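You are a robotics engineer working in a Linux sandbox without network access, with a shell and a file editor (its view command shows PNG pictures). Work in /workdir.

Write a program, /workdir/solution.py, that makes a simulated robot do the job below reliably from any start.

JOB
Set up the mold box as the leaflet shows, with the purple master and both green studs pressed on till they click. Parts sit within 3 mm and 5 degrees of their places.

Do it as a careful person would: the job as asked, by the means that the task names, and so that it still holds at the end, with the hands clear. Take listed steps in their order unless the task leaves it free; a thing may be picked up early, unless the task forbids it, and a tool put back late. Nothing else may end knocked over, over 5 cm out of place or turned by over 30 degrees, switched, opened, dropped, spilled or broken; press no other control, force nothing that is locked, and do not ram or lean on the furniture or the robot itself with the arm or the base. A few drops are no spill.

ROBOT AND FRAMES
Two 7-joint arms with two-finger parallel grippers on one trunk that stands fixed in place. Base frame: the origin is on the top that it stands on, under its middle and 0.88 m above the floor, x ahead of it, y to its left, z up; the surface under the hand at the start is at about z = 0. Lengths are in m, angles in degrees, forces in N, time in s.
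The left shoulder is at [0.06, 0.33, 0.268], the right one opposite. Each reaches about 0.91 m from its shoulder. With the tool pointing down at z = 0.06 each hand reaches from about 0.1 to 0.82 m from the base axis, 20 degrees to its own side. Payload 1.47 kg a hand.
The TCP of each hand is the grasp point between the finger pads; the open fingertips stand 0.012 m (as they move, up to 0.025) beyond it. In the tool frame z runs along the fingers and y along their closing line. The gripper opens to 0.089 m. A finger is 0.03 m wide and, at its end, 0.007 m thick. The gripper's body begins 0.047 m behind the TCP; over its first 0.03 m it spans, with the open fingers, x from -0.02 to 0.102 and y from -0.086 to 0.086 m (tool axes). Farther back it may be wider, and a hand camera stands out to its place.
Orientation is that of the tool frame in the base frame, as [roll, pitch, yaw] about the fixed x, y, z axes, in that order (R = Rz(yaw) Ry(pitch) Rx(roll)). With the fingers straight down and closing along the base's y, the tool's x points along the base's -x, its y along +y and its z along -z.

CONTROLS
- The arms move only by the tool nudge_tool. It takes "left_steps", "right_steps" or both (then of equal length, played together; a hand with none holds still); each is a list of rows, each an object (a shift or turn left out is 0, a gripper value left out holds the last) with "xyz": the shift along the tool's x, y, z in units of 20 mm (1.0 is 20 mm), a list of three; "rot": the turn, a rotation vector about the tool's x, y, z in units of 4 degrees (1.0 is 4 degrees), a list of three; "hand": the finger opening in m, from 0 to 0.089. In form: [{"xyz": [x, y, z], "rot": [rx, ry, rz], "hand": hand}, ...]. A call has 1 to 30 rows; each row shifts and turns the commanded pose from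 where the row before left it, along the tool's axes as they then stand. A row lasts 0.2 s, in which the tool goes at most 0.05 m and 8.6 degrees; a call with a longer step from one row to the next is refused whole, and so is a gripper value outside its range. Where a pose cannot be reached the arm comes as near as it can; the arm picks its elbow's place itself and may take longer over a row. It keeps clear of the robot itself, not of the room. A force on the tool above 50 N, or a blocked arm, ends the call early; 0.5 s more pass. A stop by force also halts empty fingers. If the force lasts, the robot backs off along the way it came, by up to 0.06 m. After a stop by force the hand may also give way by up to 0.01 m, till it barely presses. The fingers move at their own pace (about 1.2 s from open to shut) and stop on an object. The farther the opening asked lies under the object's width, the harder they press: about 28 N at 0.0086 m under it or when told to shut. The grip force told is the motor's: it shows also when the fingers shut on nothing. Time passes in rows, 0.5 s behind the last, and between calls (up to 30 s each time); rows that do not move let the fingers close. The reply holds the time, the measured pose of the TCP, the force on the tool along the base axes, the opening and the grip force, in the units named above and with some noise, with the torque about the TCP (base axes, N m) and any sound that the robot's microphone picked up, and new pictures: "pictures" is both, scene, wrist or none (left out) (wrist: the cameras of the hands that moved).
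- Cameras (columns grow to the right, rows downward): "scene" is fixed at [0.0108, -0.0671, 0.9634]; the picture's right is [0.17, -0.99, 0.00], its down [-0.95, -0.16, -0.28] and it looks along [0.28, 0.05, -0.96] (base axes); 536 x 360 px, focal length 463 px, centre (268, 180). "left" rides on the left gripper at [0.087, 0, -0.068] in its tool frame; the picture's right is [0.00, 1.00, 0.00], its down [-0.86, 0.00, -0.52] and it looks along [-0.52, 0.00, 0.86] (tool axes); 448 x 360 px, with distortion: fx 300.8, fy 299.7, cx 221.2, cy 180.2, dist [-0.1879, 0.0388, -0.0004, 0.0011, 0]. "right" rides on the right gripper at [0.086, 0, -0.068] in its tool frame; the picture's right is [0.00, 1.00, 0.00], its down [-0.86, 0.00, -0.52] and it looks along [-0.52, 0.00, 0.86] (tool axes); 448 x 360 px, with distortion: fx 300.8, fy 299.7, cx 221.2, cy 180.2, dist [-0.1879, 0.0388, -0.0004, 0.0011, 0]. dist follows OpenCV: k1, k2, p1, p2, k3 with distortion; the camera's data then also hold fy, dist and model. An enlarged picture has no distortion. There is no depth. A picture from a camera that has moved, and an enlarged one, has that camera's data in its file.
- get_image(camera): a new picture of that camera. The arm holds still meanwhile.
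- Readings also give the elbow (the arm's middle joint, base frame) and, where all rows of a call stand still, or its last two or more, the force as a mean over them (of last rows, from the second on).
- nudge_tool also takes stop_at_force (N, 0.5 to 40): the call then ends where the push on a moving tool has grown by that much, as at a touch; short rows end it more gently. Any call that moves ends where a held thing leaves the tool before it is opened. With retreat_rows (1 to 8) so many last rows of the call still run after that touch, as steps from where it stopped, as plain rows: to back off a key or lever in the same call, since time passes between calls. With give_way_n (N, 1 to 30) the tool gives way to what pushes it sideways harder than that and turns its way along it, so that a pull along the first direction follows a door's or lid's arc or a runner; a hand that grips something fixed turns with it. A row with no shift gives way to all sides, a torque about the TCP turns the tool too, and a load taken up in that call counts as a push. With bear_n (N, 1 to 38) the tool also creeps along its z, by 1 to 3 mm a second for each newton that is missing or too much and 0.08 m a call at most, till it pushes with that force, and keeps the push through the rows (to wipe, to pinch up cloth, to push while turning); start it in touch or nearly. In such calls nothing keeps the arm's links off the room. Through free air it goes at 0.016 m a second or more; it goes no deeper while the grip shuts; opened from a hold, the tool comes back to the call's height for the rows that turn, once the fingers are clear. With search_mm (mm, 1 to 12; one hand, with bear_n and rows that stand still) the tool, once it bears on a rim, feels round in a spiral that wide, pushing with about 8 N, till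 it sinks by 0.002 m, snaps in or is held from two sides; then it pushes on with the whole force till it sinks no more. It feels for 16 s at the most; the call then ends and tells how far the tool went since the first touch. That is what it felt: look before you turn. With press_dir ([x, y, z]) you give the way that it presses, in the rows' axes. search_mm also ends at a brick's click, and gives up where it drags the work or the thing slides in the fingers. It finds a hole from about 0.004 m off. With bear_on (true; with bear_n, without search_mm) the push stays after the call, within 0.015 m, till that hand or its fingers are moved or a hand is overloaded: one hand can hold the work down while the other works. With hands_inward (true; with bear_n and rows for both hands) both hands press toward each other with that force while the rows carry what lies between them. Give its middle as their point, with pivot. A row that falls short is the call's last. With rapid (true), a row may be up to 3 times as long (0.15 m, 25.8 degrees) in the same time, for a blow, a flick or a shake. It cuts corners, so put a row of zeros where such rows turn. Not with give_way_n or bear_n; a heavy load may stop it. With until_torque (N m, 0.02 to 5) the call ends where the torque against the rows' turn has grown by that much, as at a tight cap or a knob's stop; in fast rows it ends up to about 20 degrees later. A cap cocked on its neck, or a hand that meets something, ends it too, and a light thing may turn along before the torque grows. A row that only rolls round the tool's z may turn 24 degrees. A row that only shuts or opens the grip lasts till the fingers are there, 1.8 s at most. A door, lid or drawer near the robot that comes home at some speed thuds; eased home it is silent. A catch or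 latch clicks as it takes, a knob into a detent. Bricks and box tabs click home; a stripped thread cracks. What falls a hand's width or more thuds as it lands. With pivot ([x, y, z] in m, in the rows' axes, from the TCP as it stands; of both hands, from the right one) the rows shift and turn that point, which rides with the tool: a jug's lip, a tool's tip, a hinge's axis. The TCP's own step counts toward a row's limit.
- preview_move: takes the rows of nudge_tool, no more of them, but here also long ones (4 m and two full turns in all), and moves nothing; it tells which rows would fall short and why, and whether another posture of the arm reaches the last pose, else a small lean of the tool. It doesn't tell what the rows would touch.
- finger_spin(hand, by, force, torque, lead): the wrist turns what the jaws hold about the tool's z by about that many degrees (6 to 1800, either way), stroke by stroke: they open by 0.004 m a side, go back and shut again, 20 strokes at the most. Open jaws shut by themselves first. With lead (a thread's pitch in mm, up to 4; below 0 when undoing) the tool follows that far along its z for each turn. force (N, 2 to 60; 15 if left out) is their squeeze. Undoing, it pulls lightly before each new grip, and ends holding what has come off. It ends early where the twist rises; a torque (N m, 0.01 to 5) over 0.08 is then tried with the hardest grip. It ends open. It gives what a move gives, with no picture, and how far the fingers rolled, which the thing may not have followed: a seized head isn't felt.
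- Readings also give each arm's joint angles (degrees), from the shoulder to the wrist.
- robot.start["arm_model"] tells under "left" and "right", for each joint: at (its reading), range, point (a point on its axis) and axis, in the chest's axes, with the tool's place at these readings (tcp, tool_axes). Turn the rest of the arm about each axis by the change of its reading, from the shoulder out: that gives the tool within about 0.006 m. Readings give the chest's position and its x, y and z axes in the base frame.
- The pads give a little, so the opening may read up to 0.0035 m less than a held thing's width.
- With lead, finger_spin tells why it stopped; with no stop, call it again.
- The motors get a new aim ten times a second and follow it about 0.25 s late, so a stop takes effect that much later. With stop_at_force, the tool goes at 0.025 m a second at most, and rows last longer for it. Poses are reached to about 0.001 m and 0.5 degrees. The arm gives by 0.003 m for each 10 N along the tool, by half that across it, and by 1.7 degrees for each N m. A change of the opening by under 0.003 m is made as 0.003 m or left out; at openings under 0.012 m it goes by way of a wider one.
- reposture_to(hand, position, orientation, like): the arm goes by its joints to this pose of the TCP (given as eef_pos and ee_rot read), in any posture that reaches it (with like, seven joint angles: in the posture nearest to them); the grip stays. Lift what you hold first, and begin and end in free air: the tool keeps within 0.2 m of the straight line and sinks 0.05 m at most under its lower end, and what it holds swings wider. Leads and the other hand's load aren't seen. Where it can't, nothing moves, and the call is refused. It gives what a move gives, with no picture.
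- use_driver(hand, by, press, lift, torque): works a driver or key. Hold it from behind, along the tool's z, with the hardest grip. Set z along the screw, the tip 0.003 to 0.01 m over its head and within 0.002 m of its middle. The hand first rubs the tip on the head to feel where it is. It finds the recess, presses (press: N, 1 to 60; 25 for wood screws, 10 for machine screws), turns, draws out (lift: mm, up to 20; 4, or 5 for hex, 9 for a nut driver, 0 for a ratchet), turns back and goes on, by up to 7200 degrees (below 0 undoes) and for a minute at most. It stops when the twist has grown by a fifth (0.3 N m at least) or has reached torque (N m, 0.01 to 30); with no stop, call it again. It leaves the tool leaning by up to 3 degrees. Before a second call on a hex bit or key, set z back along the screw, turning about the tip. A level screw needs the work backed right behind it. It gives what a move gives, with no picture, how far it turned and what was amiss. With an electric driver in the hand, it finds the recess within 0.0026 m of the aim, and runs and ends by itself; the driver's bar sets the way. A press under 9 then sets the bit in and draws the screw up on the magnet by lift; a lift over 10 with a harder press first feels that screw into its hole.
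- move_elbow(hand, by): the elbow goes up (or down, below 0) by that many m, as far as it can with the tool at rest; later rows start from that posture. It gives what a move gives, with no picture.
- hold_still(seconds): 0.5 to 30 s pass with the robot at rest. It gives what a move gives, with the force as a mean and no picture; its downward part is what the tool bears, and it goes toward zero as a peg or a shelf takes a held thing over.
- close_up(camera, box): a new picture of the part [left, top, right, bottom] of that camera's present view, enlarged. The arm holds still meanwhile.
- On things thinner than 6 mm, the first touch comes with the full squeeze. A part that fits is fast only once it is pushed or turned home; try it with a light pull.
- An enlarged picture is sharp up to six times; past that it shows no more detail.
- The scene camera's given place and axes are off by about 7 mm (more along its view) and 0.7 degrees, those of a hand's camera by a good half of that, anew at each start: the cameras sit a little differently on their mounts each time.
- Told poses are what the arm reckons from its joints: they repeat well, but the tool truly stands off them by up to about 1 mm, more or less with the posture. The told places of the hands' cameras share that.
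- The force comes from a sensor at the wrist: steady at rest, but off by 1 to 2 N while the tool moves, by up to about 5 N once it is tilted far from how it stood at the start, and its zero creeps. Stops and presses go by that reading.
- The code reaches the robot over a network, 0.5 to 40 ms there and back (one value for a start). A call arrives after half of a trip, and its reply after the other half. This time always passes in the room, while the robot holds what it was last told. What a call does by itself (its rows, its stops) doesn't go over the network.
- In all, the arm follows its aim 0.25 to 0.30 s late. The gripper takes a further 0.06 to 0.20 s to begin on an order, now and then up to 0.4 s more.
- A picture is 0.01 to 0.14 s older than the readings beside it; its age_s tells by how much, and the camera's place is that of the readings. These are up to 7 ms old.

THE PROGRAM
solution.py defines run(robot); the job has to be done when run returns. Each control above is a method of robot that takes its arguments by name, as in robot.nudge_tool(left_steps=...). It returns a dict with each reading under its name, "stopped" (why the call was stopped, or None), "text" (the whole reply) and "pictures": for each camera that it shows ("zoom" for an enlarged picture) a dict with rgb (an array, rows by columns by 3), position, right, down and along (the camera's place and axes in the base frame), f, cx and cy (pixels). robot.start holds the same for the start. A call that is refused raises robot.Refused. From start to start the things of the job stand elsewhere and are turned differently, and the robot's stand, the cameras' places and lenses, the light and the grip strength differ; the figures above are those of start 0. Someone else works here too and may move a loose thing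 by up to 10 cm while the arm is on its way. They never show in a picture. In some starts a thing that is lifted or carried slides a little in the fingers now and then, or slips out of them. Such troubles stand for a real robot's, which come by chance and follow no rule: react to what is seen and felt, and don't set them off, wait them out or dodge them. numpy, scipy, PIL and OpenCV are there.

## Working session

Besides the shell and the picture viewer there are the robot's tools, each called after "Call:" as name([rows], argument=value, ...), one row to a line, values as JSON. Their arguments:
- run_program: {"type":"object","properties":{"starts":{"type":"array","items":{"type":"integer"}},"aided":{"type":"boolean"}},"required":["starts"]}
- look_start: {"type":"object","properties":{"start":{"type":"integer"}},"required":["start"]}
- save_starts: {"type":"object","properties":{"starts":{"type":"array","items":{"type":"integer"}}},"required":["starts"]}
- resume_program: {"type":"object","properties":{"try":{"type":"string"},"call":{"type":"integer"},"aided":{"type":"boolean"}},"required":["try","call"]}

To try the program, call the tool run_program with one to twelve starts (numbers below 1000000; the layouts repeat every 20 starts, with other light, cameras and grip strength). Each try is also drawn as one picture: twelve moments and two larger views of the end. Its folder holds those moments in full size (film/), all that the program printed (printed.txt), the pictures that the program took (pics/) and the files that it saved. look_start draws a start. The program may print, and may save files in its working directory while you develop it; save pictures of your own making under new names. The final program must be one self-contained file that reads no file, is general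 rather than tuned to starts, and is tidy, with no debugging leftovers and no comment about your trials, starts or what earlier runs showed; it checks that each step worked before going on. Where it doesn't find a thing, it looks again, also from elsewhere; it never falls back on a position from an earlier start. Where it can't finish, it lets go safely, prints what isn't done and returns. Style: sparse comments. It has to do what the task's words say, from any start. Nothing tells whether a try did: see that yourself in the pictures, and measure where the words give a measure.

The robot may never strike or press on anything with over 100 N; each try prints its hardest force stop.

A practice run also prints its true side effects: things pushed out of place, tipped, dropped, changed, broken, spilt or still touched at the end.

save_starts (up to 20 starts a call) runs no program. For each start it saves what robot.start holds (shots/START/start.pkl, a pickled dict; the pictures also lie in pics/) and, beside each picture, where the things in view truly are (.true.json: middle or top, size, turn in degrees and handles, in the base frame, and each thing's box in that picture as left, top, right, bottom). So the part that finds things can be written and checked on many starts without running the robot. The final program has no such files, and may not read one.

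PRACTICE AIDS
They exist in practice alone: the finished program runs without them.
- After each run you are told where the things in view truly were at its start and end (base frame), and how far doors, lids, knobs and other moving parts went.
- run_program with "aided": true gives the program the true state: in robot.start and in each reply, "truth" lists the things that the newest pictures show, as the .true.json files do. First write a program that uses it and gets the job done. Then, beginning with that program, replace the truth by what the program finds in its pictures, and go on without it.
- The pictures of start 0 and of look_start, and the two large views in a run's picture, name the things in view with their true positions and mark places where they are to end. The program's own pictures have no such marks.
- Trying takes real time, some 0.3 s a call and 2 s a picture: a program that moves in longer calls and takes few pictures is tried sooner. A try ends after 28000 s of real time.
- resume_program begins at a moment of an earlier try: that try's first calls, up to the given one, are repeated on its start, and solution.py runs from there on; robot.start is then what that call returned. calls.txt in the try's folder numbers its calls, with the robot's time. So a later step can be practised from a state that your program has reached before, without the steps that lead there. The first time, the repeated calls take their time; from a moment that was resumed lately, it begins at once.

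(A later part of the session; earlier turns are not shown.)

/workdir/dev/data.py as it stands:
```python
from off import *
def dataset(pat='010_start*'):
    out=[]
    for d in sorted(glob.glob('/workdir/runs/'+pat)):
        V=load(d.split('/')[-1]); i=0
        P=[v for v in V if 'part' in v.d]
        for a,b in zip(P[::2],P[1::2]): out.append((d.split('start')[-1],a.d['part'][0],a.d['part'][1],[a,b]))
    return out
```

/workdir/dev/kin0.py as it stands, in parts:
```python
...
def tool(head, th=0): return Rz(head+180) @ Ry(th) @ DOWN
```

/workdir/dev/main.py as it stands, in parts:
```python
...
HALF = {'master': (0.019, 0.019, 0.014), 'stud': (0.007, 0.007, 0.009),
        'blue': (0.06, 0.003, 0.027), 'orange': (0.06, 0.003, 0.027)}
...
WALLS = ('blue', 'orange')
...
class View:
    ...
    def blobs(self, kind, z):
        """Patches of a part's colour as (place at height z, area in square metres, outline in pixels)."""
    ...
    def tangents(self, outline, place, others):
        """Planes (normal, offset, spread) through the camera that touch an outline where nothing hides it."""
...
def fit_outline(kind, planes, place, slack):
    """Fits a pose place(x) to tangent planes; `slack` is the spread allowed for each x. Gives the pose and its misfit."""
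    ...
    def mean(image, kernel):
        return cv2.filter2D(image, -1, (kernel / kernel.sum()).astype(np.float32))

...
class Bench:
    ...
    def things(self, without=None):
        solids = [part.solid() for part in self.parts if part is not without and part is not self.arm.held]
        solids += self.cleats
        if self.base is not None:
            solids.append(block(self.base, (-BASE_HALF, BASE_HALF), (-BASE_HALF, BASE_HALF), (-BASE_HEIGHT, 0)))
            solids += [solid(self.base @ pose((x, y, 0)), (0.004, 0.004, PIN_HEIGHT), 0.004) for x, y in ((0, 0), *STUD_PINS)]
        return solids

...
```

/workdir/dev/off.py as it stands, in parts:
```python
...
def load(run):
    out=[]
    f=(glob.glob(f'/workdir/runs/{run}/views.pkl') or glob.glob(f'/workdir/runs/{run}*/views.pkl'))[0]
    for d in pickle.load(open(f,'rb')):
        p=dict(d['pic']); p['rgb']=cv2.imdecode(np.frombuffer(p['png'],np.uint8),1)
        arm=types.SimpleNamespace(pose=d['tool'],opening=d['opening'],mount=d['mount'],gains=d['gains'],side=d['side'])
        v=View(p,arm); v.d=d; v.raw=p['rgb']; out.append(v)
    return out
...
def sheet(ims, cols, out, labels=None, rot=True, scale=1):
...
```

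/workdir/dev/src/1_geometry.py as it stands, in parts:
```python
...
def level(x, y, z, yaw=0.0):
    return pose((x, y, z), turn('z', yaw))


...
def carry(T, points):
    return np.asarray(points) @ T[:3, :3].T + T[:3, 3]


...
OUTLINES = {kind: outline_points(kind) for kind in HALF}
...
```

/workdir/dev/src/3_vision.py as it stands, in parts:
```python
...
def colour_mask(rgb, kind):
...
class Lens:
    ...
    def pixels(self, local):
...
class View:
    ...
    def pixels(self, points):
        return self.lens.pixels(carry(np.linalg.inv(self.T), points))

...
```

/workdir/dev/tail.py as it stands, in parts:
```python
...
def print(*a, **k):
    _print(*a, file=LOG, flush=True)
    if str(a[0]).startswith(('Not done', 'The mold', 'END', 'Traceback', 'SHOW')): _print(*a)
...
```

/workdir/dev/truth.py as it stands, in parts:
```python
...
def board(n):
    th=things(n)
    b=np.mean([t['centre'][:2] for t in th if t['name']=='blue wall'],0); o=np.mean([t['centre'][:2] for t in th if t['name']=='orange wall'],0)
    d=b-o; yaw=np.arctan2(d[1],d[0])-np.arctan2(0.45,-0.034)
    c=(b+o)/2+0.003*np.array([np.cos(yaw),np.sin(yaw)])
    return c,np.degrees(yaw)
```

View /workdir/v/a.png

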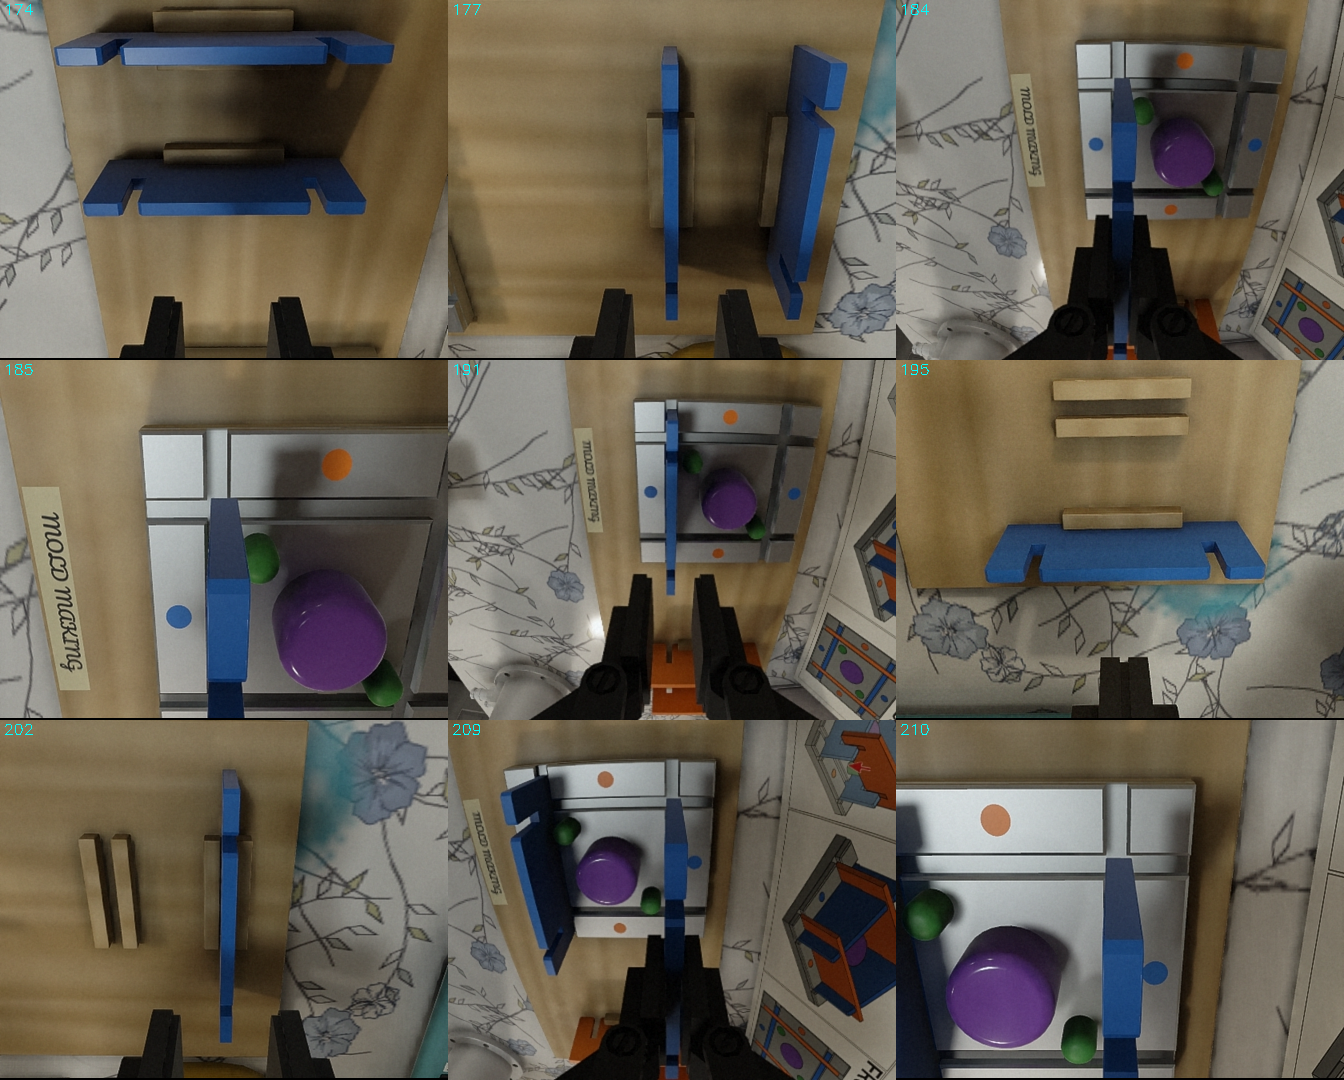

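```bash
cd /workdir/dev; cat > t1.py <<'E'
from off import *
V=load('016_start7')
print([t for t in V[41].d['truth'] if 'wall' in t['name']])
ims=[]
for i in (41,42,46,47):
    v=V[i]
    im=cv2.resize(v.raw,None,fx=2,fy=2,interpolation=cv2.INTER_CUBIC)
    m=cv2.resize(colour_mask(v.rgb,'blue').astype(np.uint8),None,fx=2,fy=2,interpolation=cv2.INTER_NEAREST)
    cv2.drawContours(im,cv2.findContours(m,cv2.RETR_EXTERNAL,cv2.CHAIN_APPROX_NONE)[0],-1,(255,255,0),1)
    for t in v.d['truth']:
        if t['name']=='blue wall':
            T=level(*t['centre'],t['yaw'])
            for p in v.pixels(carry(T,OUTLINES['blue'])):
                cv2.circle(im,tuple(((p+0.5)*2-0.5).round().astype(int).tolist()),2,(255,0,0),-1)
    ims.append(im)
sheet(ims,2,'/workdir/v/a.png',rot=False)
E
python t1.py
```

```text
[{'name': 'blue wall', 'centre': [0.265, 0.245, 0.036], 'size': [0.12, 0.006, 0.054], 'yaw': 0.0, 'tilt': 0, 'foot_top_z': [0.009, 0.063]}, {'name': 'orange wall', 'centre': [0.299, -0.205, 0.036], 'size': [0.12, 0.006, 0.054], 'yaw': 0.0, 'tilt': 0, 'foot_top_z': [0.009, 0.063]}, {'name': 'blue wall', 'centre': [0.265, 0.185, 0.036], 'size': [0.12, 0.006, 0.054], 'yaw': 0.0, 'tilt': 0, 'foot_top_z': [0.009, 0.063]}, {'name': 'orange wall', 'centre': [0.299, -0.265, 0.036], 'size': [0.12, 0.006, 0.054], 'yaw': 0.0, 'tilt': 0, 'foot_top_z': [0.009, 0.063]}]
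```

View /workdir/v/a.png

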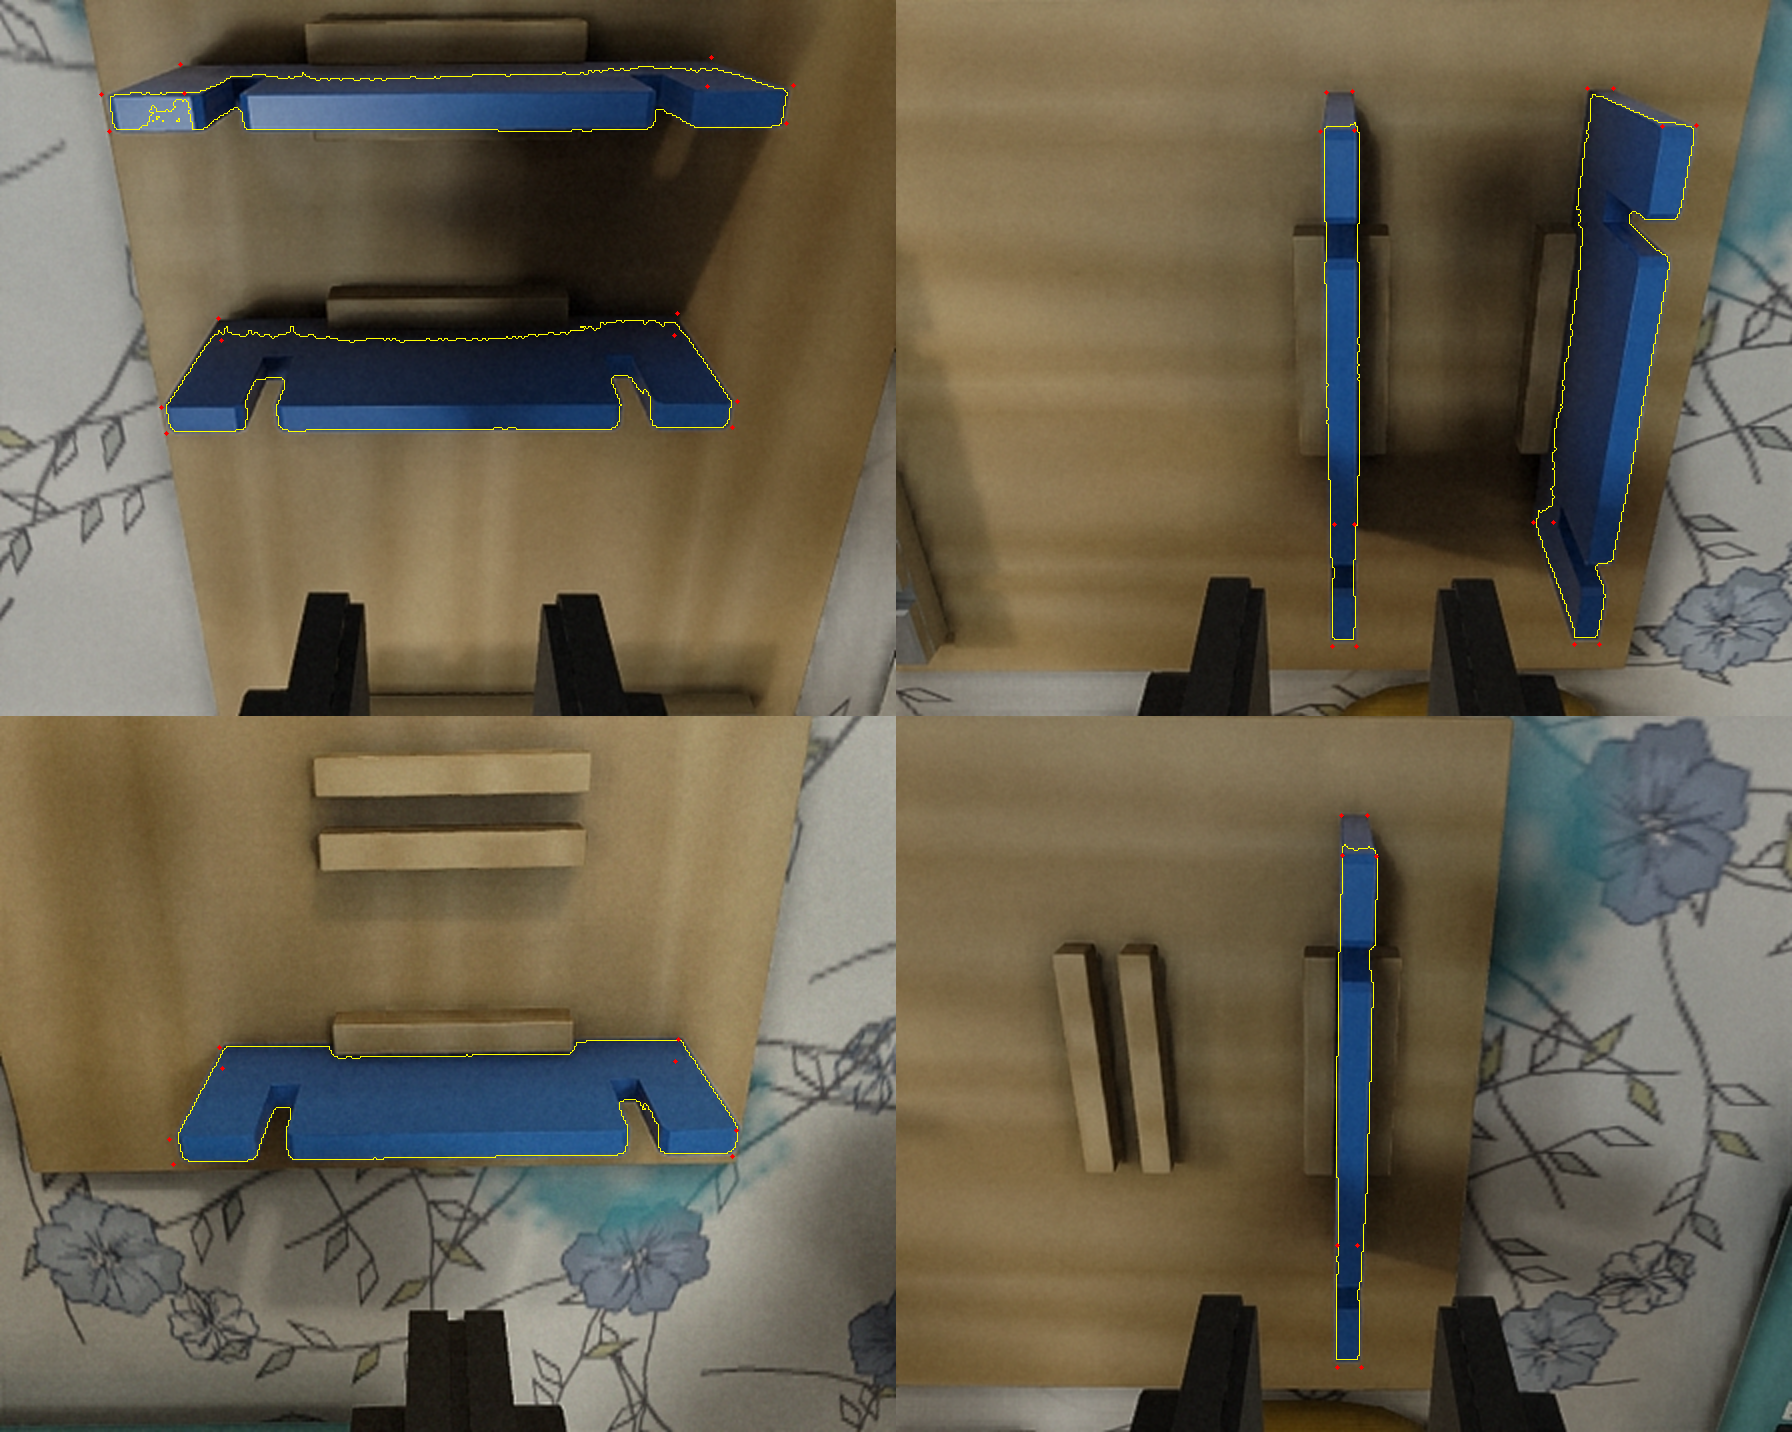

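```bash
cd /workdir/dev; cat truth.py | head -20; cat > t2.py <<'E'
import json,glob,numpy as np
for s in range(20):
    T={}
    for f in glob.glob(f'/workdir/shots/{s}/pics/*.true.json'):
        d=json.load(open(f)); d=d if isinstance(d,list) else d.get('things',d)
        for t in d: T[(t['name'],tuple(t['centre']))]=t
    sh=[t for t in T.values() if t['name']=='mold box leaflet'][0]['centre']
    b=np.array(sh[:2])-(0.495-0.275,-0.06-0.029)
    o='%2d b(%.3f %.3f)'%(s,*b)
    for n,k in (('grooved base','B'),('paperweight master','M'),('locating stud','S')):
        for t in T.values():
            if t['name']==n: o+=' %s(%4d %4d z%d y%d t%d)'%(k,*(np.array(t['centre'][:2])-b)*1000,t['centre'][2]*1000,t['yaw'],t['tilt'])
    print(o)
E
python t2.py
cat > t3.py <<'E'
from data import *
import main
D=[d for d in dataset() if d[1] in WALLS]
print(len(D), D[0][2], D[0][3][0].d['part'])
E
python t3.py
```

```text
import json,glob,numpy as np
def things(n):
    th={}
    for m in (n%20,n%20+20):
        for f in glob.glob(f'/workdir/shots/{m}/pics/*.true.json'):
            for t in json.load(open(f))['things']:
                th[(t['name'],tuple(np.round(t['centre'],2)))]=t
    return list(th.values())
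def board(n):
    th=things(n)
    b=np.mean([t['centre'][:2] for t in th if t['name']=='blue wall'],0); o=np.mean([t['centre'][:2] for t in th if t['name']=='orange wall'],0)
    d=b-o; yaw=np.arctan2(d[1],d[0])-np.arctan2(0.45,-0.034)
    c=(b+o)/2+0.003*np.array([np.cos(yaw),np.sin(yaw)])
    return c,np.degrees(yaw)
 0 b(0.275 0.029) B(  12    0 z22 y-92 t0) M( -96  -31 z23 y-149 t0) S( -65  123 z16 y177 t90) S(  66 -108 z16 y-3 t90)
 1 b(0.271 0.128) B(   4  -15 z22 y-92 t0) M( -79 -165 z23 y-143 t0) S( -95  147 z16 y134 t90) S( -27 -142 z16 y36 t90)
 2 b(0.288 0.010) B( -90 -110 z22 y-94 t0) M( -79  125 z23 y123 t0)
 3 b(0.269 0.075) B( -62  -23 z22 y113 t0) M(  38  120 z23 y-66 t0) S( -12  258 z16 y88 t90) S( -42  249 z16 y-91 t90)
 4 b(0.266 0.010) B(-121 -110 z22 y-9 t0) M(-140   37 z20 y34 t23) S(  -6 -183 z16 y124 t90) S(  63 -157 z16 y125 t90)
 5 b(0.292 0.126) B(  -1  -15 z22 y-90 t0) M( -75 -148 z23 y140 t0) S(  41 -173 z16 y105 t90) S( -24  150 z16 y-41 t90)
 6 b(0.289 0.008) B(  -9   24 z22 y2 t0) M(  33 -126 z23 y147 t0) S(  68  169 z16 y147 t90) S(   1  162 z16 y-81 t90)
 7 b(0.297 0.016) B(   2  -26 z22 y-90 t0) M( -73 -170 z23 y-79 t0) S(-134  179 z7 y-111 t90) S(  36 -119 z16 y-49 t90)
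 8 b(0.287 0.066) B(   8  -25 z22 y-90 t0) M(-115  105 z20 y29 t25) S(-133   33 z7 y-122 t90) S(  64 -126 z16 y-61 t90)
 9 b(0.297 0.029) B( -90   -7 z22 y22 t0) M(-119 -254 z23 y-106 t0) S(-121  206 z16 y-52 t90) S(  33    1 z16 y110 t90)
10 b(0.296 0.022) B( -65  -14 z22 y83 t0) M( -14 -330 z14 y-1 t0) S(-159  127 z7 y-114 t90) S(   1 -173 z16 y93 t90)
11 b(0.278 0.115) B(  23 -113 z22 y-4 t0) M( -87 -124 z23 y98 t0) S(  65   67 z16 y112 t90) S( -97  -40 z16 y75 t90)
12 b(0.284 -0.026) B( -15  -16 z22 y-85 t0) M(-102 -214 z23 y43 t0) S(  -8  105 z16 y78 t90) S(  -3 -242 z16 y-19 t90)
33 [[ 0.9994  0.0349  0.      0.267 ]
 [-0.0349  0.9994 -0.     -0.142 ]
 [-0.      0.      1.      0.036 ]
 [ 0.      0.      0.      1.    ]] ('orange', array([[ 0.9994,  0.0349,  0.    ,  0.267 ],
       [-0.0349,  0.9994, -0.    , -0.142 ],
       [-0.    ,  0.    ,  1.    ,  0.036 ],
       [ 0.    ,  0.    ,  0.    ,  1.    ]]))Traceback (most recent call last):
  File "/workdir/dev/t2.py", line 7, in <module>
    sh=[t for t in T.values() if t['name']=='mold box leaflet'][0]['centre']
       ~~~~~~~~~~~~~~~~~~~~~~~~~~~~~~~~~~~~~~~~~~~~~~~~~~~~~~~~^^^
IndexError: list index out of range
```

```bash
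cd /workdir/dev; cat > t2.py <<'E'
from truth import *
for s in range(20):
    T=things(s); b,yaw=board(s)
    o='%2d b(%.3f %.3f %.0f)'%(s,*b,yaw)
    for n,k in (('grooved base','B'),('paperweight master','M'),('locating stud','S')):
        for t in T:
            if t['name']==n: o+=' %s(%d %d z%d y%d t%d)'%(k,*(np.array(t['centre'][:2])-b)*1000,t['centre'][2]*1000,t['yaw'],t['tilt'])
    print(o)
E
python t2.py
cat > t3.py <<'E'
from data import *
import main
D=[d for d in dataset() if d[1] in WALLS]
def pts(c,grow=0):
    x,y,z=HALF['blue']
    return np.array([(sx*a,sy*y,b) for sx in(-1,1) for sy in (-1,1) for a,b in ((x+grow,-z),(x+grow,z-c),(x-c+grow,z))])
for kind in WALLS:
  for c in (0,0.0005,0.001,0.0015,0.002):
    main.OUTLINES[kind]=pts(c); R=[[],[]]
    for s,k,T0,vs in D:
        if k!=kind: continue
        for n,v in enumerate(vs):
            tr=[t for t in v.d['truth'] if t['name']==kind+' wall']
            t=min(tr,key=lambda t:np.linalg.norm(np.array(t['centre'])-T0[:3,3]))
            T=level(*t['centre'],t['yaw'])
            bl=[b for b in v.blobs(kind,0.036) if b[1]>1e-4]
            if not bl: continue
            place,_,o=min(bl,key=lambda b:np.linalg.norm(b[0]-T[:3,3]))
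            pl=v.tangents(o,place,[])
            if len(pl)<20: continue
            F,m=fit_outline(kind,pl,lambda x:T@level(x[0],x[1],0,x[2]),(0.01,0.01,5))
            e=(np.linalg.inv(T)@F)[:2,3]*1000
            across=abs(v.tool[:3,0]@T[:3,0])<0.6
            if not across: e[0]*=np.sign(v.tool[:3,0]@T[:3,0])
            R[int(across)].append((*e,m))
    print(kind,c,*['| %s n%d mean %s med|.| %s max %s'%(w,len(r),np.mean(r,0).round(2),np.median(np.abs(r),0).round(2),np.abs(r).max(0).round(1)) for w,r in zip(('along','across'),R)])
E
python t3.py
```

```text
 0 b(0.273 0.029 -2) B(15 0 z22 y-92 t0) M(-93 -30 z23 y-149 t0) S(-62 123 z16 y177 t90) S(68 -107 z16 y-3 t90)
 1 b(0.260 0.113 -2) B(15 0 z22 y-92 t0) M(-67 -149 z23 y-143 t0) S(-83 161 z16 y134 t90) S(-15 -127 z16 y36 t90)
 2 b(0.285 -0.007 -0) B(-87 -93 z22 y-94 t0) M(-76 142 z23 y123 t0) S(-71 58 z16 y64 t90) S(18 -127 z16 y66 t90)
 3 b(0.256 0.046 2) B(-49 6 z22 y113 t0) M(51 149 z23 y-66 t0) S(0 287 z16 y88 t90) S(-29 278 z16 y-91 t90)
 4 b(0.235 -0.010 0) B(-90 -90 z22 y-9 t0) M(-108 56 z20 y34 t23) S(25 -162 z16 y124 t90) S(94 -138 z16 y125 t90)
 5 b(0.276 0.111 0) B(15 0 z22 y-90 t0) M(-58 -133 z23 y140 t0) S(58 -158 z16 y105 t90) S(-7 164 z16 y-41 t90)
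 6 b(0.271 0.002 -1) B(9 30 z22 y2 t0) M(52 -119 z23 y147 t0) S(87 176 z16 y147 t90) S(20 168 z16 y-81 t90)
 7 b(0.285 -0.010 -0) B(14 0 z22 y-90 t0) M(-61 -145 z23 y-79 t0) S(-122 205 z7 y-111 t90) S(48 -93 z16 y-49 t90)
 8 b(0.281 0.041 0) B(14 0 z22 y-90 t0) M(-109 129 z20 y29 t25) S(-127 57 z7 y-122 t90) S(70 -101 z16 y-61 t90)
 9 b(0.273 0.010 -1) B(-65 10 z22 y22 t0) M(-94 -235 z23 y-106 t0) S(-96 224 z16 y-52 t90) S(58 19 z16 y110 t90)
10 b(0.274 0.011 -2) B(-42 -4 z22 y83 t0) M(8 -320 z14 y-1 t0) S(-136 137 z7 y-114 t90) S(24 -162 z16 y93 t90)
11 b(0.270 0.095 -2) B(32 -94 z22 y-4 t0) M(-78 -105 z23 y98 t0) S(74 86 z16 y112 t90) S(-88 -21 z16 y75 t90)
12 b(0.254 -0.045 5) B(15 1 z22 y-85 t0) M(-71 -196 z23 y43 t0) S(22 123 z16 y78 t90) S(27 -223 z16 y-19 t90)
13 b(0.264 0.066 3) B(-85 58 z22 y11 t0) M(-64 -60 z23 y-37 t0) S(41 105 z16 y-117 t90) S(-87 -201 z16 y108 t90)
14 b(0.280 0.100 -1) B(15 0 z22 y-91 t0) M(-108 -73 z21 y74 t26) S(51 92 z16 y12 t90) S(-25 224 z16 y32 t90)
15 b(0.275 0.049 -1) B(-36 -108 z22 y91 t0) M(-95 25 z23 y-129 t0) S(81 -120 z16 y30 t90) S(53 150 z16 y-4 t90)
16 b(0.235 0.090 0) B(-66 10 z22 y-86 t0) M(22 -119 z23 y97 t0) S(34 140 z16 y-63 t90) S(-5 300 z7 y168 t90)
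17 b(0.259 0.112 -2) B(15 0 z22 y-92 t0) M(55 -157 z23 y6 t0) S(-49 102 z16 y75 t90) S(33 -111 z16 y-25 t90)
18 b(0.285 -0.010 -0) B(24 27 z22 y17 t0) M(-97 -190 z23 y-56 t0) S(-120 253 z9 y-173 t157) S(-53 -138 z16 y65 t90)
19 b(0.235 0.040 0) B(-5 5 z22 y-109 t0) M(-43 -144 z23 y111 t0) S(-31 172 z16 y-104 t90) S(108 -153 z7 y25 t90)
blue 0 | along n15 mean [ 3.34 -0.4   0.29] med|.| [3.36 0.78 0.31] max [4.3 1.3 0.5] | across n15 mean [ 0.11 -0.12  1.42] med|.| [1.2  1.68 1.4 ] max [2.  2.9 1.6]
blue 0.0005 | along n15 mean [ 2.89 -0.4   0.28] med|.| [2.9  0.76 0.3 ] max [3.9 1.3 0.5] | across n15 mean [ 0.09 -0.14  1.29] med|.| [1.01 1.47 1.27] max [1.8 2.7 1.4]
blue 0.001 | along n15 mean [ 2.44 -0.4   0.28] med|.| [2.44 0.71 0.29] max [3.4 1.3 0.5] | across n15 mean [-0.19 -0.17  1.15] med|.| [0.8  1.25 1.1 ] max [1.7 2.5 1.3]
blue 0.0015 | along n15 mean [ 1.99 -0.4   0.27] med|.| [1.98 0.65 0.28] max [3.  1.2 0.5] | across n15 mean [-0.15 -0.19  0.99] med|.| [0.6  1.03 0.94] max [1.5 2.2 1.2]
blue 0.002 | along n15 mean [ 1.54 -0.4   0.27] med|.| [1.53 0.59 0.27] max [2.5 1.2 0.5] | across n15 mean [-0.29 -0.2   0.82] med|.| [0.34 0.82 0.76] max [1.8 2.  1.1]
orange 0 | along n18 mean [ 9.32 -0.12  0.67] med|.| [2.79 0.41 0.63] max [68.4  3.8  1.4] | across n18 mean [0.61 1.32 0.93] med|.| [0.63 1.4  0.93] max [2.5 2.3 1.3]
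orange 0.0005 | along n18 mean [ 8.89 -0.12  0.67] med|.| [2.34 0.42 0.63] max [68.2  3.8  1.4] | across n18 mean [0.78 1.08 0.71] med|.| [0.82 1.18 0.71] max [2.8 2.1 1.2]
orange 0.001 | along n18 mean [ 8.46 -0.12  0.66] med|.| [1.89 0.44 0.62] max [67.9  3.8  1.4] | across n18 mean [0.89 0.85 0.5 ] med|.| [0.82 0.94 0.49] max [3.  1.9 1. ]
orange 0.0015 | along n18 mean [ 8.03 -0.12  0.65] med|.| [1.43 0.44 0.62] max [67.7  3.7  1.4] | across n18 mean [0.96 0.6  0.34] med|.| [0.84 0.75 0.31] max [3.2 1.6 0.9]
orange 0.002 | along n18 mean [ 7.6  -0.12  0.65] med|.| [0.98 0.43 0.62] max [67.4  3.7  1.4] | across n18 mean [1.01 0.31 0.27] med|.| [0.91 0.53 0.23] max [3.3 1.3 0.7]
```

```bash
cd /workdir/dev; cat > t1.py <<'E'
from data import *
V=load('016_start7')
D=[d for d in dataset() if d[1]=='orange']
ims=[]
def crop(v,p,r=40):
    u,w=v.pixels(np.array([p]))[0].astype(int)
    im=cv2.copyMakeBorder(v.raw,r,r,r,r,0)[w:w+2*r,u:u+2*r]
    return cv2.resize(np.clip(im*1.6,0,255).astype(np.uint8),None,fx=5,fy=5,interpolation=cv2.INTER_CUBIC)
for v,p in ((V[41],(0.215,0.185,0.06)),(V[41],(0.315,0.185,0.06)),(V[46],(0.215,0.245,0.06)),(V[42],(0.315,0.245,0.06))):
    try: ims.append(crop(v,p))
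    except Exception as e: print(e)
for d in D[:4]:
    v=d[3][1]; ims.append(crop(v,carry(d[2],(0.052,0,0.025))))
sheet(ims,4,'/workdir/v/a.png',rot=False)
E
python t1.py
```

```text
(no output)
```

View /workdir/v/a.png

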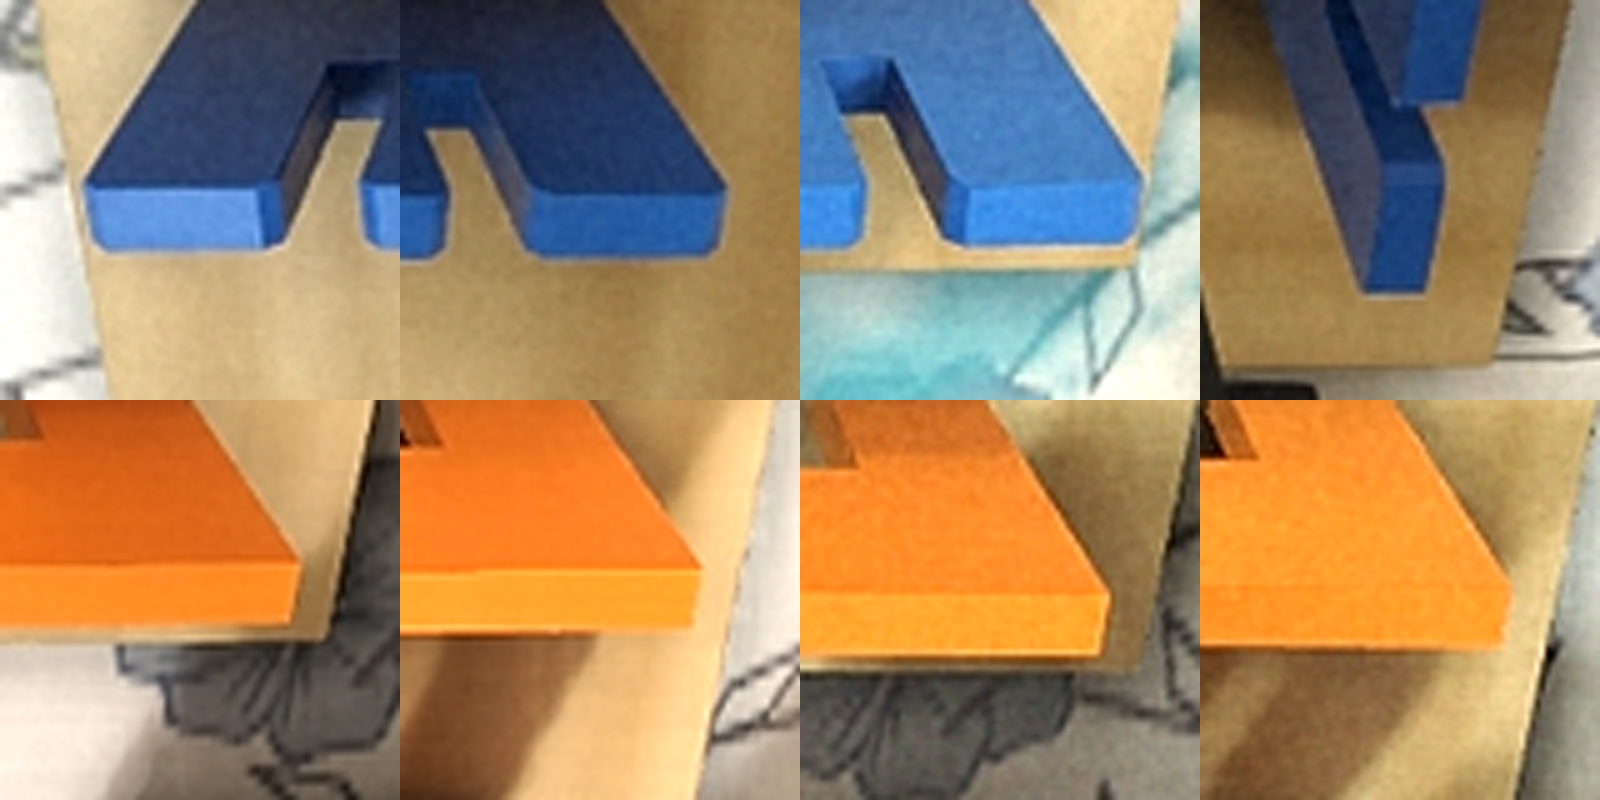

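```bash
cd /workdir/dev; cat > t3.py <<'E'
from data import *
import main
D=[d for d in dataset() if d[1] in WALLS]
def pts(c,gx,gz,gy):
    x,y,z=HALF['blue']
    return np.array([(sx*a,sy*(y+gy),b) for sx in(-1,1) for sy in (-1,1) for a,b in ((x+gx,-z),(x+gx,z+gz-c),(x-c+gx,z+gz))])
for kind in WALLS:
    S=[]
    for s,k,T0,vs in D:
        if k!=kind: continue
        pls=[]
        for n,v in enumerate(vs):
            tr=[t for t in v.d['truth'] if t['name']==kind+' wall']
            t=min(tr,key=lambda t:np.linalg.norm(np.array(t['centre'])-T0[:3,3]))
            T=level(*t['centre'],t['yaw'])
            bl=[b for b in v.blobs(kind,0.036) if b[1]>1e-4]
            if not bl: continue
            place,_,o=min(bl,key=lambda b:np.linalg.norm(b[0]-T[:3,3]))
            pl=v.tangents(o,place,[])
            c=carry(T,OUTLINES[kind]); pl=pl[c[(pl[:,:3]@c.T).argmax(1),2]>0.036]
            pls.append(pl)
        if len(pls)==2: S.append((s,T,np.vstack(pls)))
    for free in ((1,1,0,0),(1,0,1,0),(1,1,1,0),(1,1,1,1)):
        def res(x):
            P=pts(*(x[:4]*free/1000)); r=[]
            for i,(s,T,pl) in enumerate(S):
                a=x[4+3*i:7+3*i]; F=T@level(a[0]/1000,a[1]/1000,0,a[2])
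                r+=[((pl[:,:3]@carry(F,P).T).max(1)-pl[:,3])/0.0004,a/2]
            return np.concatenate(r)
        f=least_squares(res,np.r_[1,np.zeros(3+3*len(S))],loss='soft_l1',max_nfev=30)
        print(kind,free,(f.x[:4]*free).round(2),'cost %.0f'%f.cost,'pos rms',np.sqrt((f.x[4:].reshape(-1,3)**2).mean(0)).round(2))
E
python t3.py
```

```text
blue (1, 1, 0, 0) [ 3.1 -0.5 -0.  -0. ] cost 232 pos rms [0.58 0.6  0.54]
blue (1, 0, 1, 0) [ 1.78 -0.   -2.11 -0.  ] cost 200 pos rms [0.59 0.7  0.58]
blue (1, 1, 1, 0) [ 1.24 -0.43 -1.97  0.  ] cost 170 pos rms [0.59 0.65 0.55]
blue (1, 1, 1, 1) [ 1.74 -0.41 -1.16 -0.35] cost 134 pos rms [0.58 0.63 0.55]
orange (1, 1, 0, 0) [3.31 0.12 0.   0.  ] cost 4467 pos rms [1.5  0.6  0.33]
orange (1, 0, 1, 0) [ 1.44 -0.   -1.65  0.  ] cost 4435 pos rms [1.48 0.67 0.32]
orange (1, 1, 1, 0) [ 1.61  0.15 -1.72  0.  ] cost 4431 pos rms [1.48 0.69 0.32]
orange (1, 1, 1, 1) [ 2.82  0.26 -0.06 -0.74] cost 4306 pos rms [1.48 0.7  0.37]
```

```bash
cd /workdir/dev; cat > t3.py <<'E'
from data import *
import main
D=[d for d in dataset() if d[1] in WALLS]
def pts(c,gx,gz):
    x,y,z=HALF['blue']
    return np.array([(sx*a,sy*y,b) for sx in(-1,1) for sy in (-1,1) for a,b in ((x+gx,-z),(x+gx,z+gz-c),(x-c+gx,z+gz))])
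for kind in WALLS:
    S=[]
    for s,k,T0,vs in D:
        if k!=kind: continue
        pls=[]
        for n,v in enumerate(vs):
            tr=[t for t in v.d['truth'] if t['name']==kind+' wall']
            t=min(tr,key=lambda t:np.linalg.norm(np.array(t['centre'])-T0[:3,3]))
            T=level(*t['centre'],t['yaw'])
            bl=[b for b in v.blobs(kind,0.036) if b[1]>1e-4]
            if not bl: continue
            place,_,o=min(bl,key=lambda b:np.linalg.norm(b[0]-T[:3,3]))
            pl=v.tangents(o,place,[])
            c=carry(T,OUTLINES[kind]); k_=(pl[:,:3]@c.T).argmax(1); 
            pl[:,4]=np.linalg.norm(c[k_]-v.eye,axis=1)/v.lens.K[0,0]
            pl=pl[c[k_,2]>0.036]
            if np.abs((pl[:,:3]@c.T).max(1)-pl[:,3]).max()<0.006: pls.append(pl)
        if len(pls)==2: S.append((s,T,np.vstack(pls)))
    print(len(S), np.median(S[0][2][:,4]))
    for free in ((1,0,0,1),(0,0,1,1),(0,1,0,1),(1,0,1,1),(0,1,1,1),(1,1,1,1)):
        def res(x):
            P=pts(*(x[:4]*free/1000)[:3]); r=[]
            for i,(s,T,pl) in enumerate(S):
                a=x[4+3*i:7+3*i]; F=T@level(a[0]/1000,a[1]/1000,0,a[2])
                r+=[((pl[:,:3]@carry(F,P).T).max(1)-pl[:,3]-x[3]*pl[:,4])/0.0004,a/2]
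            return np.concatenate(r)
        f=least_squares(res,np.r_[1,np.zeros(3+3*len(S))],loss='soft_l1',max_nfev=30)
        print(kind,free,(f.x[:4]*free).round(2),'cost %.0f'%f.cost,'pos rms',np.sqrt((f.x[4:].reshape(-1,3)**2).mean(0)).round(2))
E
python t3.py
```

```text
15 0.0004577787952277505
blue (1, 0, 0, 1) [ 2.6 -0.  -0.   1.2] cost 159 pos rms [0.59 0.59 0.54]
blue (0, 0, 1, 1) [ 0.   -0.   -2.81  0.9 ] cost 198 pos rms [0.58 0.72 0.57]
blue (0, 1, 0, 1) [ 0.   -0.82  0.    2.04] cost 419 pos rms [0.65 0.61 0.56]
blue (1, 0, 1, 1) [ 1.86 -0.   -1.02  0.94] cost 147 pos rms [0.59 0.63 0.55]
blue (0, 1, 1, 1) [ 0.   -0.38 -2.62  0.55] cost 179 pos rms [0.59 0.67 0.56]
blue (1, 1, 1, 1) [ 1.65 -0.16 -1.13  0.79] cost 143 pos rms [0.59 0.62 0.55]
16 0.00045610426030824895
orange (1, 0, 0, 1) [ 1.97 -0.    0.    1.05] cost 453 pos rms [0.85 0.5  0.28]
orange (0, 0, 1, 1) [-0.    0.   -2.07  0.86] cost 485 pos rms [0.84 0.5  0.31]
orange (0, 1, 0, 1) [ 0.    0.14 -0.    2.66] cost 621 pos rms [0.74 0.56 0.31]
orange (1, 0, 1, 1) [ 1.7  -0.   -0.36  0.96] cost 452 pos rms [0.85 0.49 0.28]
orange (0, 1, 1, 1) [ 0.    0.56 -2.32  1.45] cost 452 pos rms [0.87 0.54 0.39]
orange (1, 1, 1, 1) [2.83 0.86 0.38 1.88] cost 379 pos rms [0.9  0.49 0.32]
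```

```bash
cd /workdir; grep -n -A14 "fit_on_pin \['stud', (-0" runs/016_start1/log.txt | cut -c1-420 | head -24; grep -c REFUSED runs/*/log.txt | grep -v ":0"
```

```text
41:STEP #111 fit_on_pin ['stud', (-0.025, 0.025)] t=160 cpu=4
42-      #115 REFUSED reposture_to was refused: it found no way there; nothing moved {'hand': 'right', 'position': [0.177, 0.276, 0.125], 'orientation': [-180.0, 0.0, -135.0], 'like': [59.153, 36.873, 26.234, 86.433, -17.692, 60.836, -135.516]} from [29.0, 3.2, 14.2, 97.6, -9.4, 86.2, -142.0] [0.4274, -0.0408, 0.3189]
43-      #117 REFUSED reposture_to was refused: it found no way there; nothing moved {'hand': 'right', 'position': [0.177, 0.276, 0.125], 'orientation': [180.0, 0.0, -120.0], 'like': [54.75, 38.45, 32.395, 86.17, -22.205, 61.871, -147.953]} from [40.9, 21.1, 24.5, 91.6, -16.4, 74.4, -144.7] [0.3513, 0.1395, 0.223]
44-      #121 REFUSED reposture_to was refused: it found no way there; nothing moved {'hand': 'right', 'position': [0.174, 0.276, 0.125], 'orientation': [180.0, 0.0, 90.0], 'like': [80.45, 33.83, -1.398, 87.267, 0.9, 58.918, -11.197]} from [62.4, 36.7, 15.1, 72.4, -11.1, 83.4, -78.7] [0.2486, 0.23, 0.1832]
45-      #122 REFUSED reposture_to was refused: it found no way there; nothing moved {'hand': 'right', 'position': [0.174, 0.276, 0.125], 'orientation': [180.0, 0.0, 75.0], 'like': [82.519, 33.886, -4.056, 87.258, 2.629, 58.953, 2.771]} from [62.4, 36.7, 15.1, 72.4, -11.1, 83.4, -78.7] [0.2486, 0.23, 0.1832]
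46-      #123 REFUSED reposture_to was refused: it found no way there; nothing moved {'hand': 'right', 'position': [0.174, 0.276, 0.125], 'orientation': [180.0, 0.0, 60.0], 'like': [84.579, 33.998, -6.708, 87.24, 4.36, 59.022, 16.74]} from [62.4, 36.7, 15.1, 72.4, -11.1, 83.4, -78.7] [0.2486, 0.23, 0.1832]
47-      #124 REFUSED reposture_to was refused: it found no way there; nothing moved {'hand': 'right', 'position': [0.174, 0.276, 0.125], 'orientation': [180.0, 0.0, 45.0], 'like': [86.636, 34.166, -9.363, 87.211, 6.102, 59.126, 30.704]} from [62.4, 36.7, 15.1, 72.4, -11.1, 83.4, -78.7] [0.2486, 0.23, 0.1832]
48-      #126 REFUSED reposture_to was refused: it found no way there; nothing moved {'hand': 'right', 'position': [0.174, 0.276, 0.125], 'orientation': [180.0, 0.0, 30.0], 'like': [88.68, 34.392, -12.014, 87.173, 7.853, 59.265, 44.666]} from [78.2, 32.1, -6.1, 73.7, 8.4, 79.2, -8.7] [0.2074, 0.2586, 0.2196]
49-Setback: reposture_to was refused: it found no way there; nothing moved
50-      #127 REFUSED reposture_to was refused: it found no way there; nothing moved {'hand': 'right', 'position': [0.174, 0.276, 0.125], 'orientation': [180.0, 0.0, 90.0], 'like': [83.47, 33.931, -5.281, 87.251, 3.428, 58.98, -12.706]} from [78.2, 32.1, -6.1, 73.7, 8.4, 79.2, -8.7] [0.2074, 0.2586, 0.2196]
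51-      #128 REFUSED reposture_to was refused: it found no way there; nothing moved {'hand': 'right', 'position': [0.174, 0.276, 0.125], 'orientation': [180.0, 0.0, 75.0], 'like': [85.169, 34.04, -7.47, 87.233, 4.859, 59.047, 1.443]} from [78.2, 32.1, -6.1, 73.7, 8.4, 79.2, -8.7] [0.2074, 0.2586, 0.2196]
52-      #129 REFUSED reposture_to was refused: it found no way there; nothing moved {'hand': 'right', 'position': [0.174, 0.276, 0.125], 'orientation': [180.0, 0.0, 60.0], 'like': [86.839, 34.185, -9.627, 87.209, 6.275, 59.137, 15.601]} from [78.2, 32.1, -6.1, 73.7, 8.4, 79.2, -8.7] [0.2074, 0.2586, 0.2196]
53-      #130 REFUSED reposture_to was refused: it found no way there; nothing moved {'hand': 'right', 'position': [0.174, 0.276, 0.125], 'orientation': [180.0, 0.0, 45.0], 'like': [88.58, 34.378, -11.884, 87.176, 7.767, 59.257, 29.716]} from [78.2, 32.1, -6.1, 73.7, 8.4, 79.2, -8.7] [0.2074, 0.2586, 0.2196]
54-      #131 REFUSED reposture_to was refused: it found no way there; nothing moved {'hand': 'right', 'position': [0.174, 0.276, 0.125], 'orientation': [180.0, 0.0, 30.0], 'like': [90.34, 34.618, -14.177, 87.136, 9.293, 59.406, 43.813]} from [78.2, 32.1, -6.1, 73.7, 8.4, 79.2, -8.7] [0.2074, 0.2586, 0.2196]
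55-Setback: reposture_to was refused: it found no way there; nothing moved
runs/012_start5/log.txt:1
runs/016_start1/log.txt:42
```

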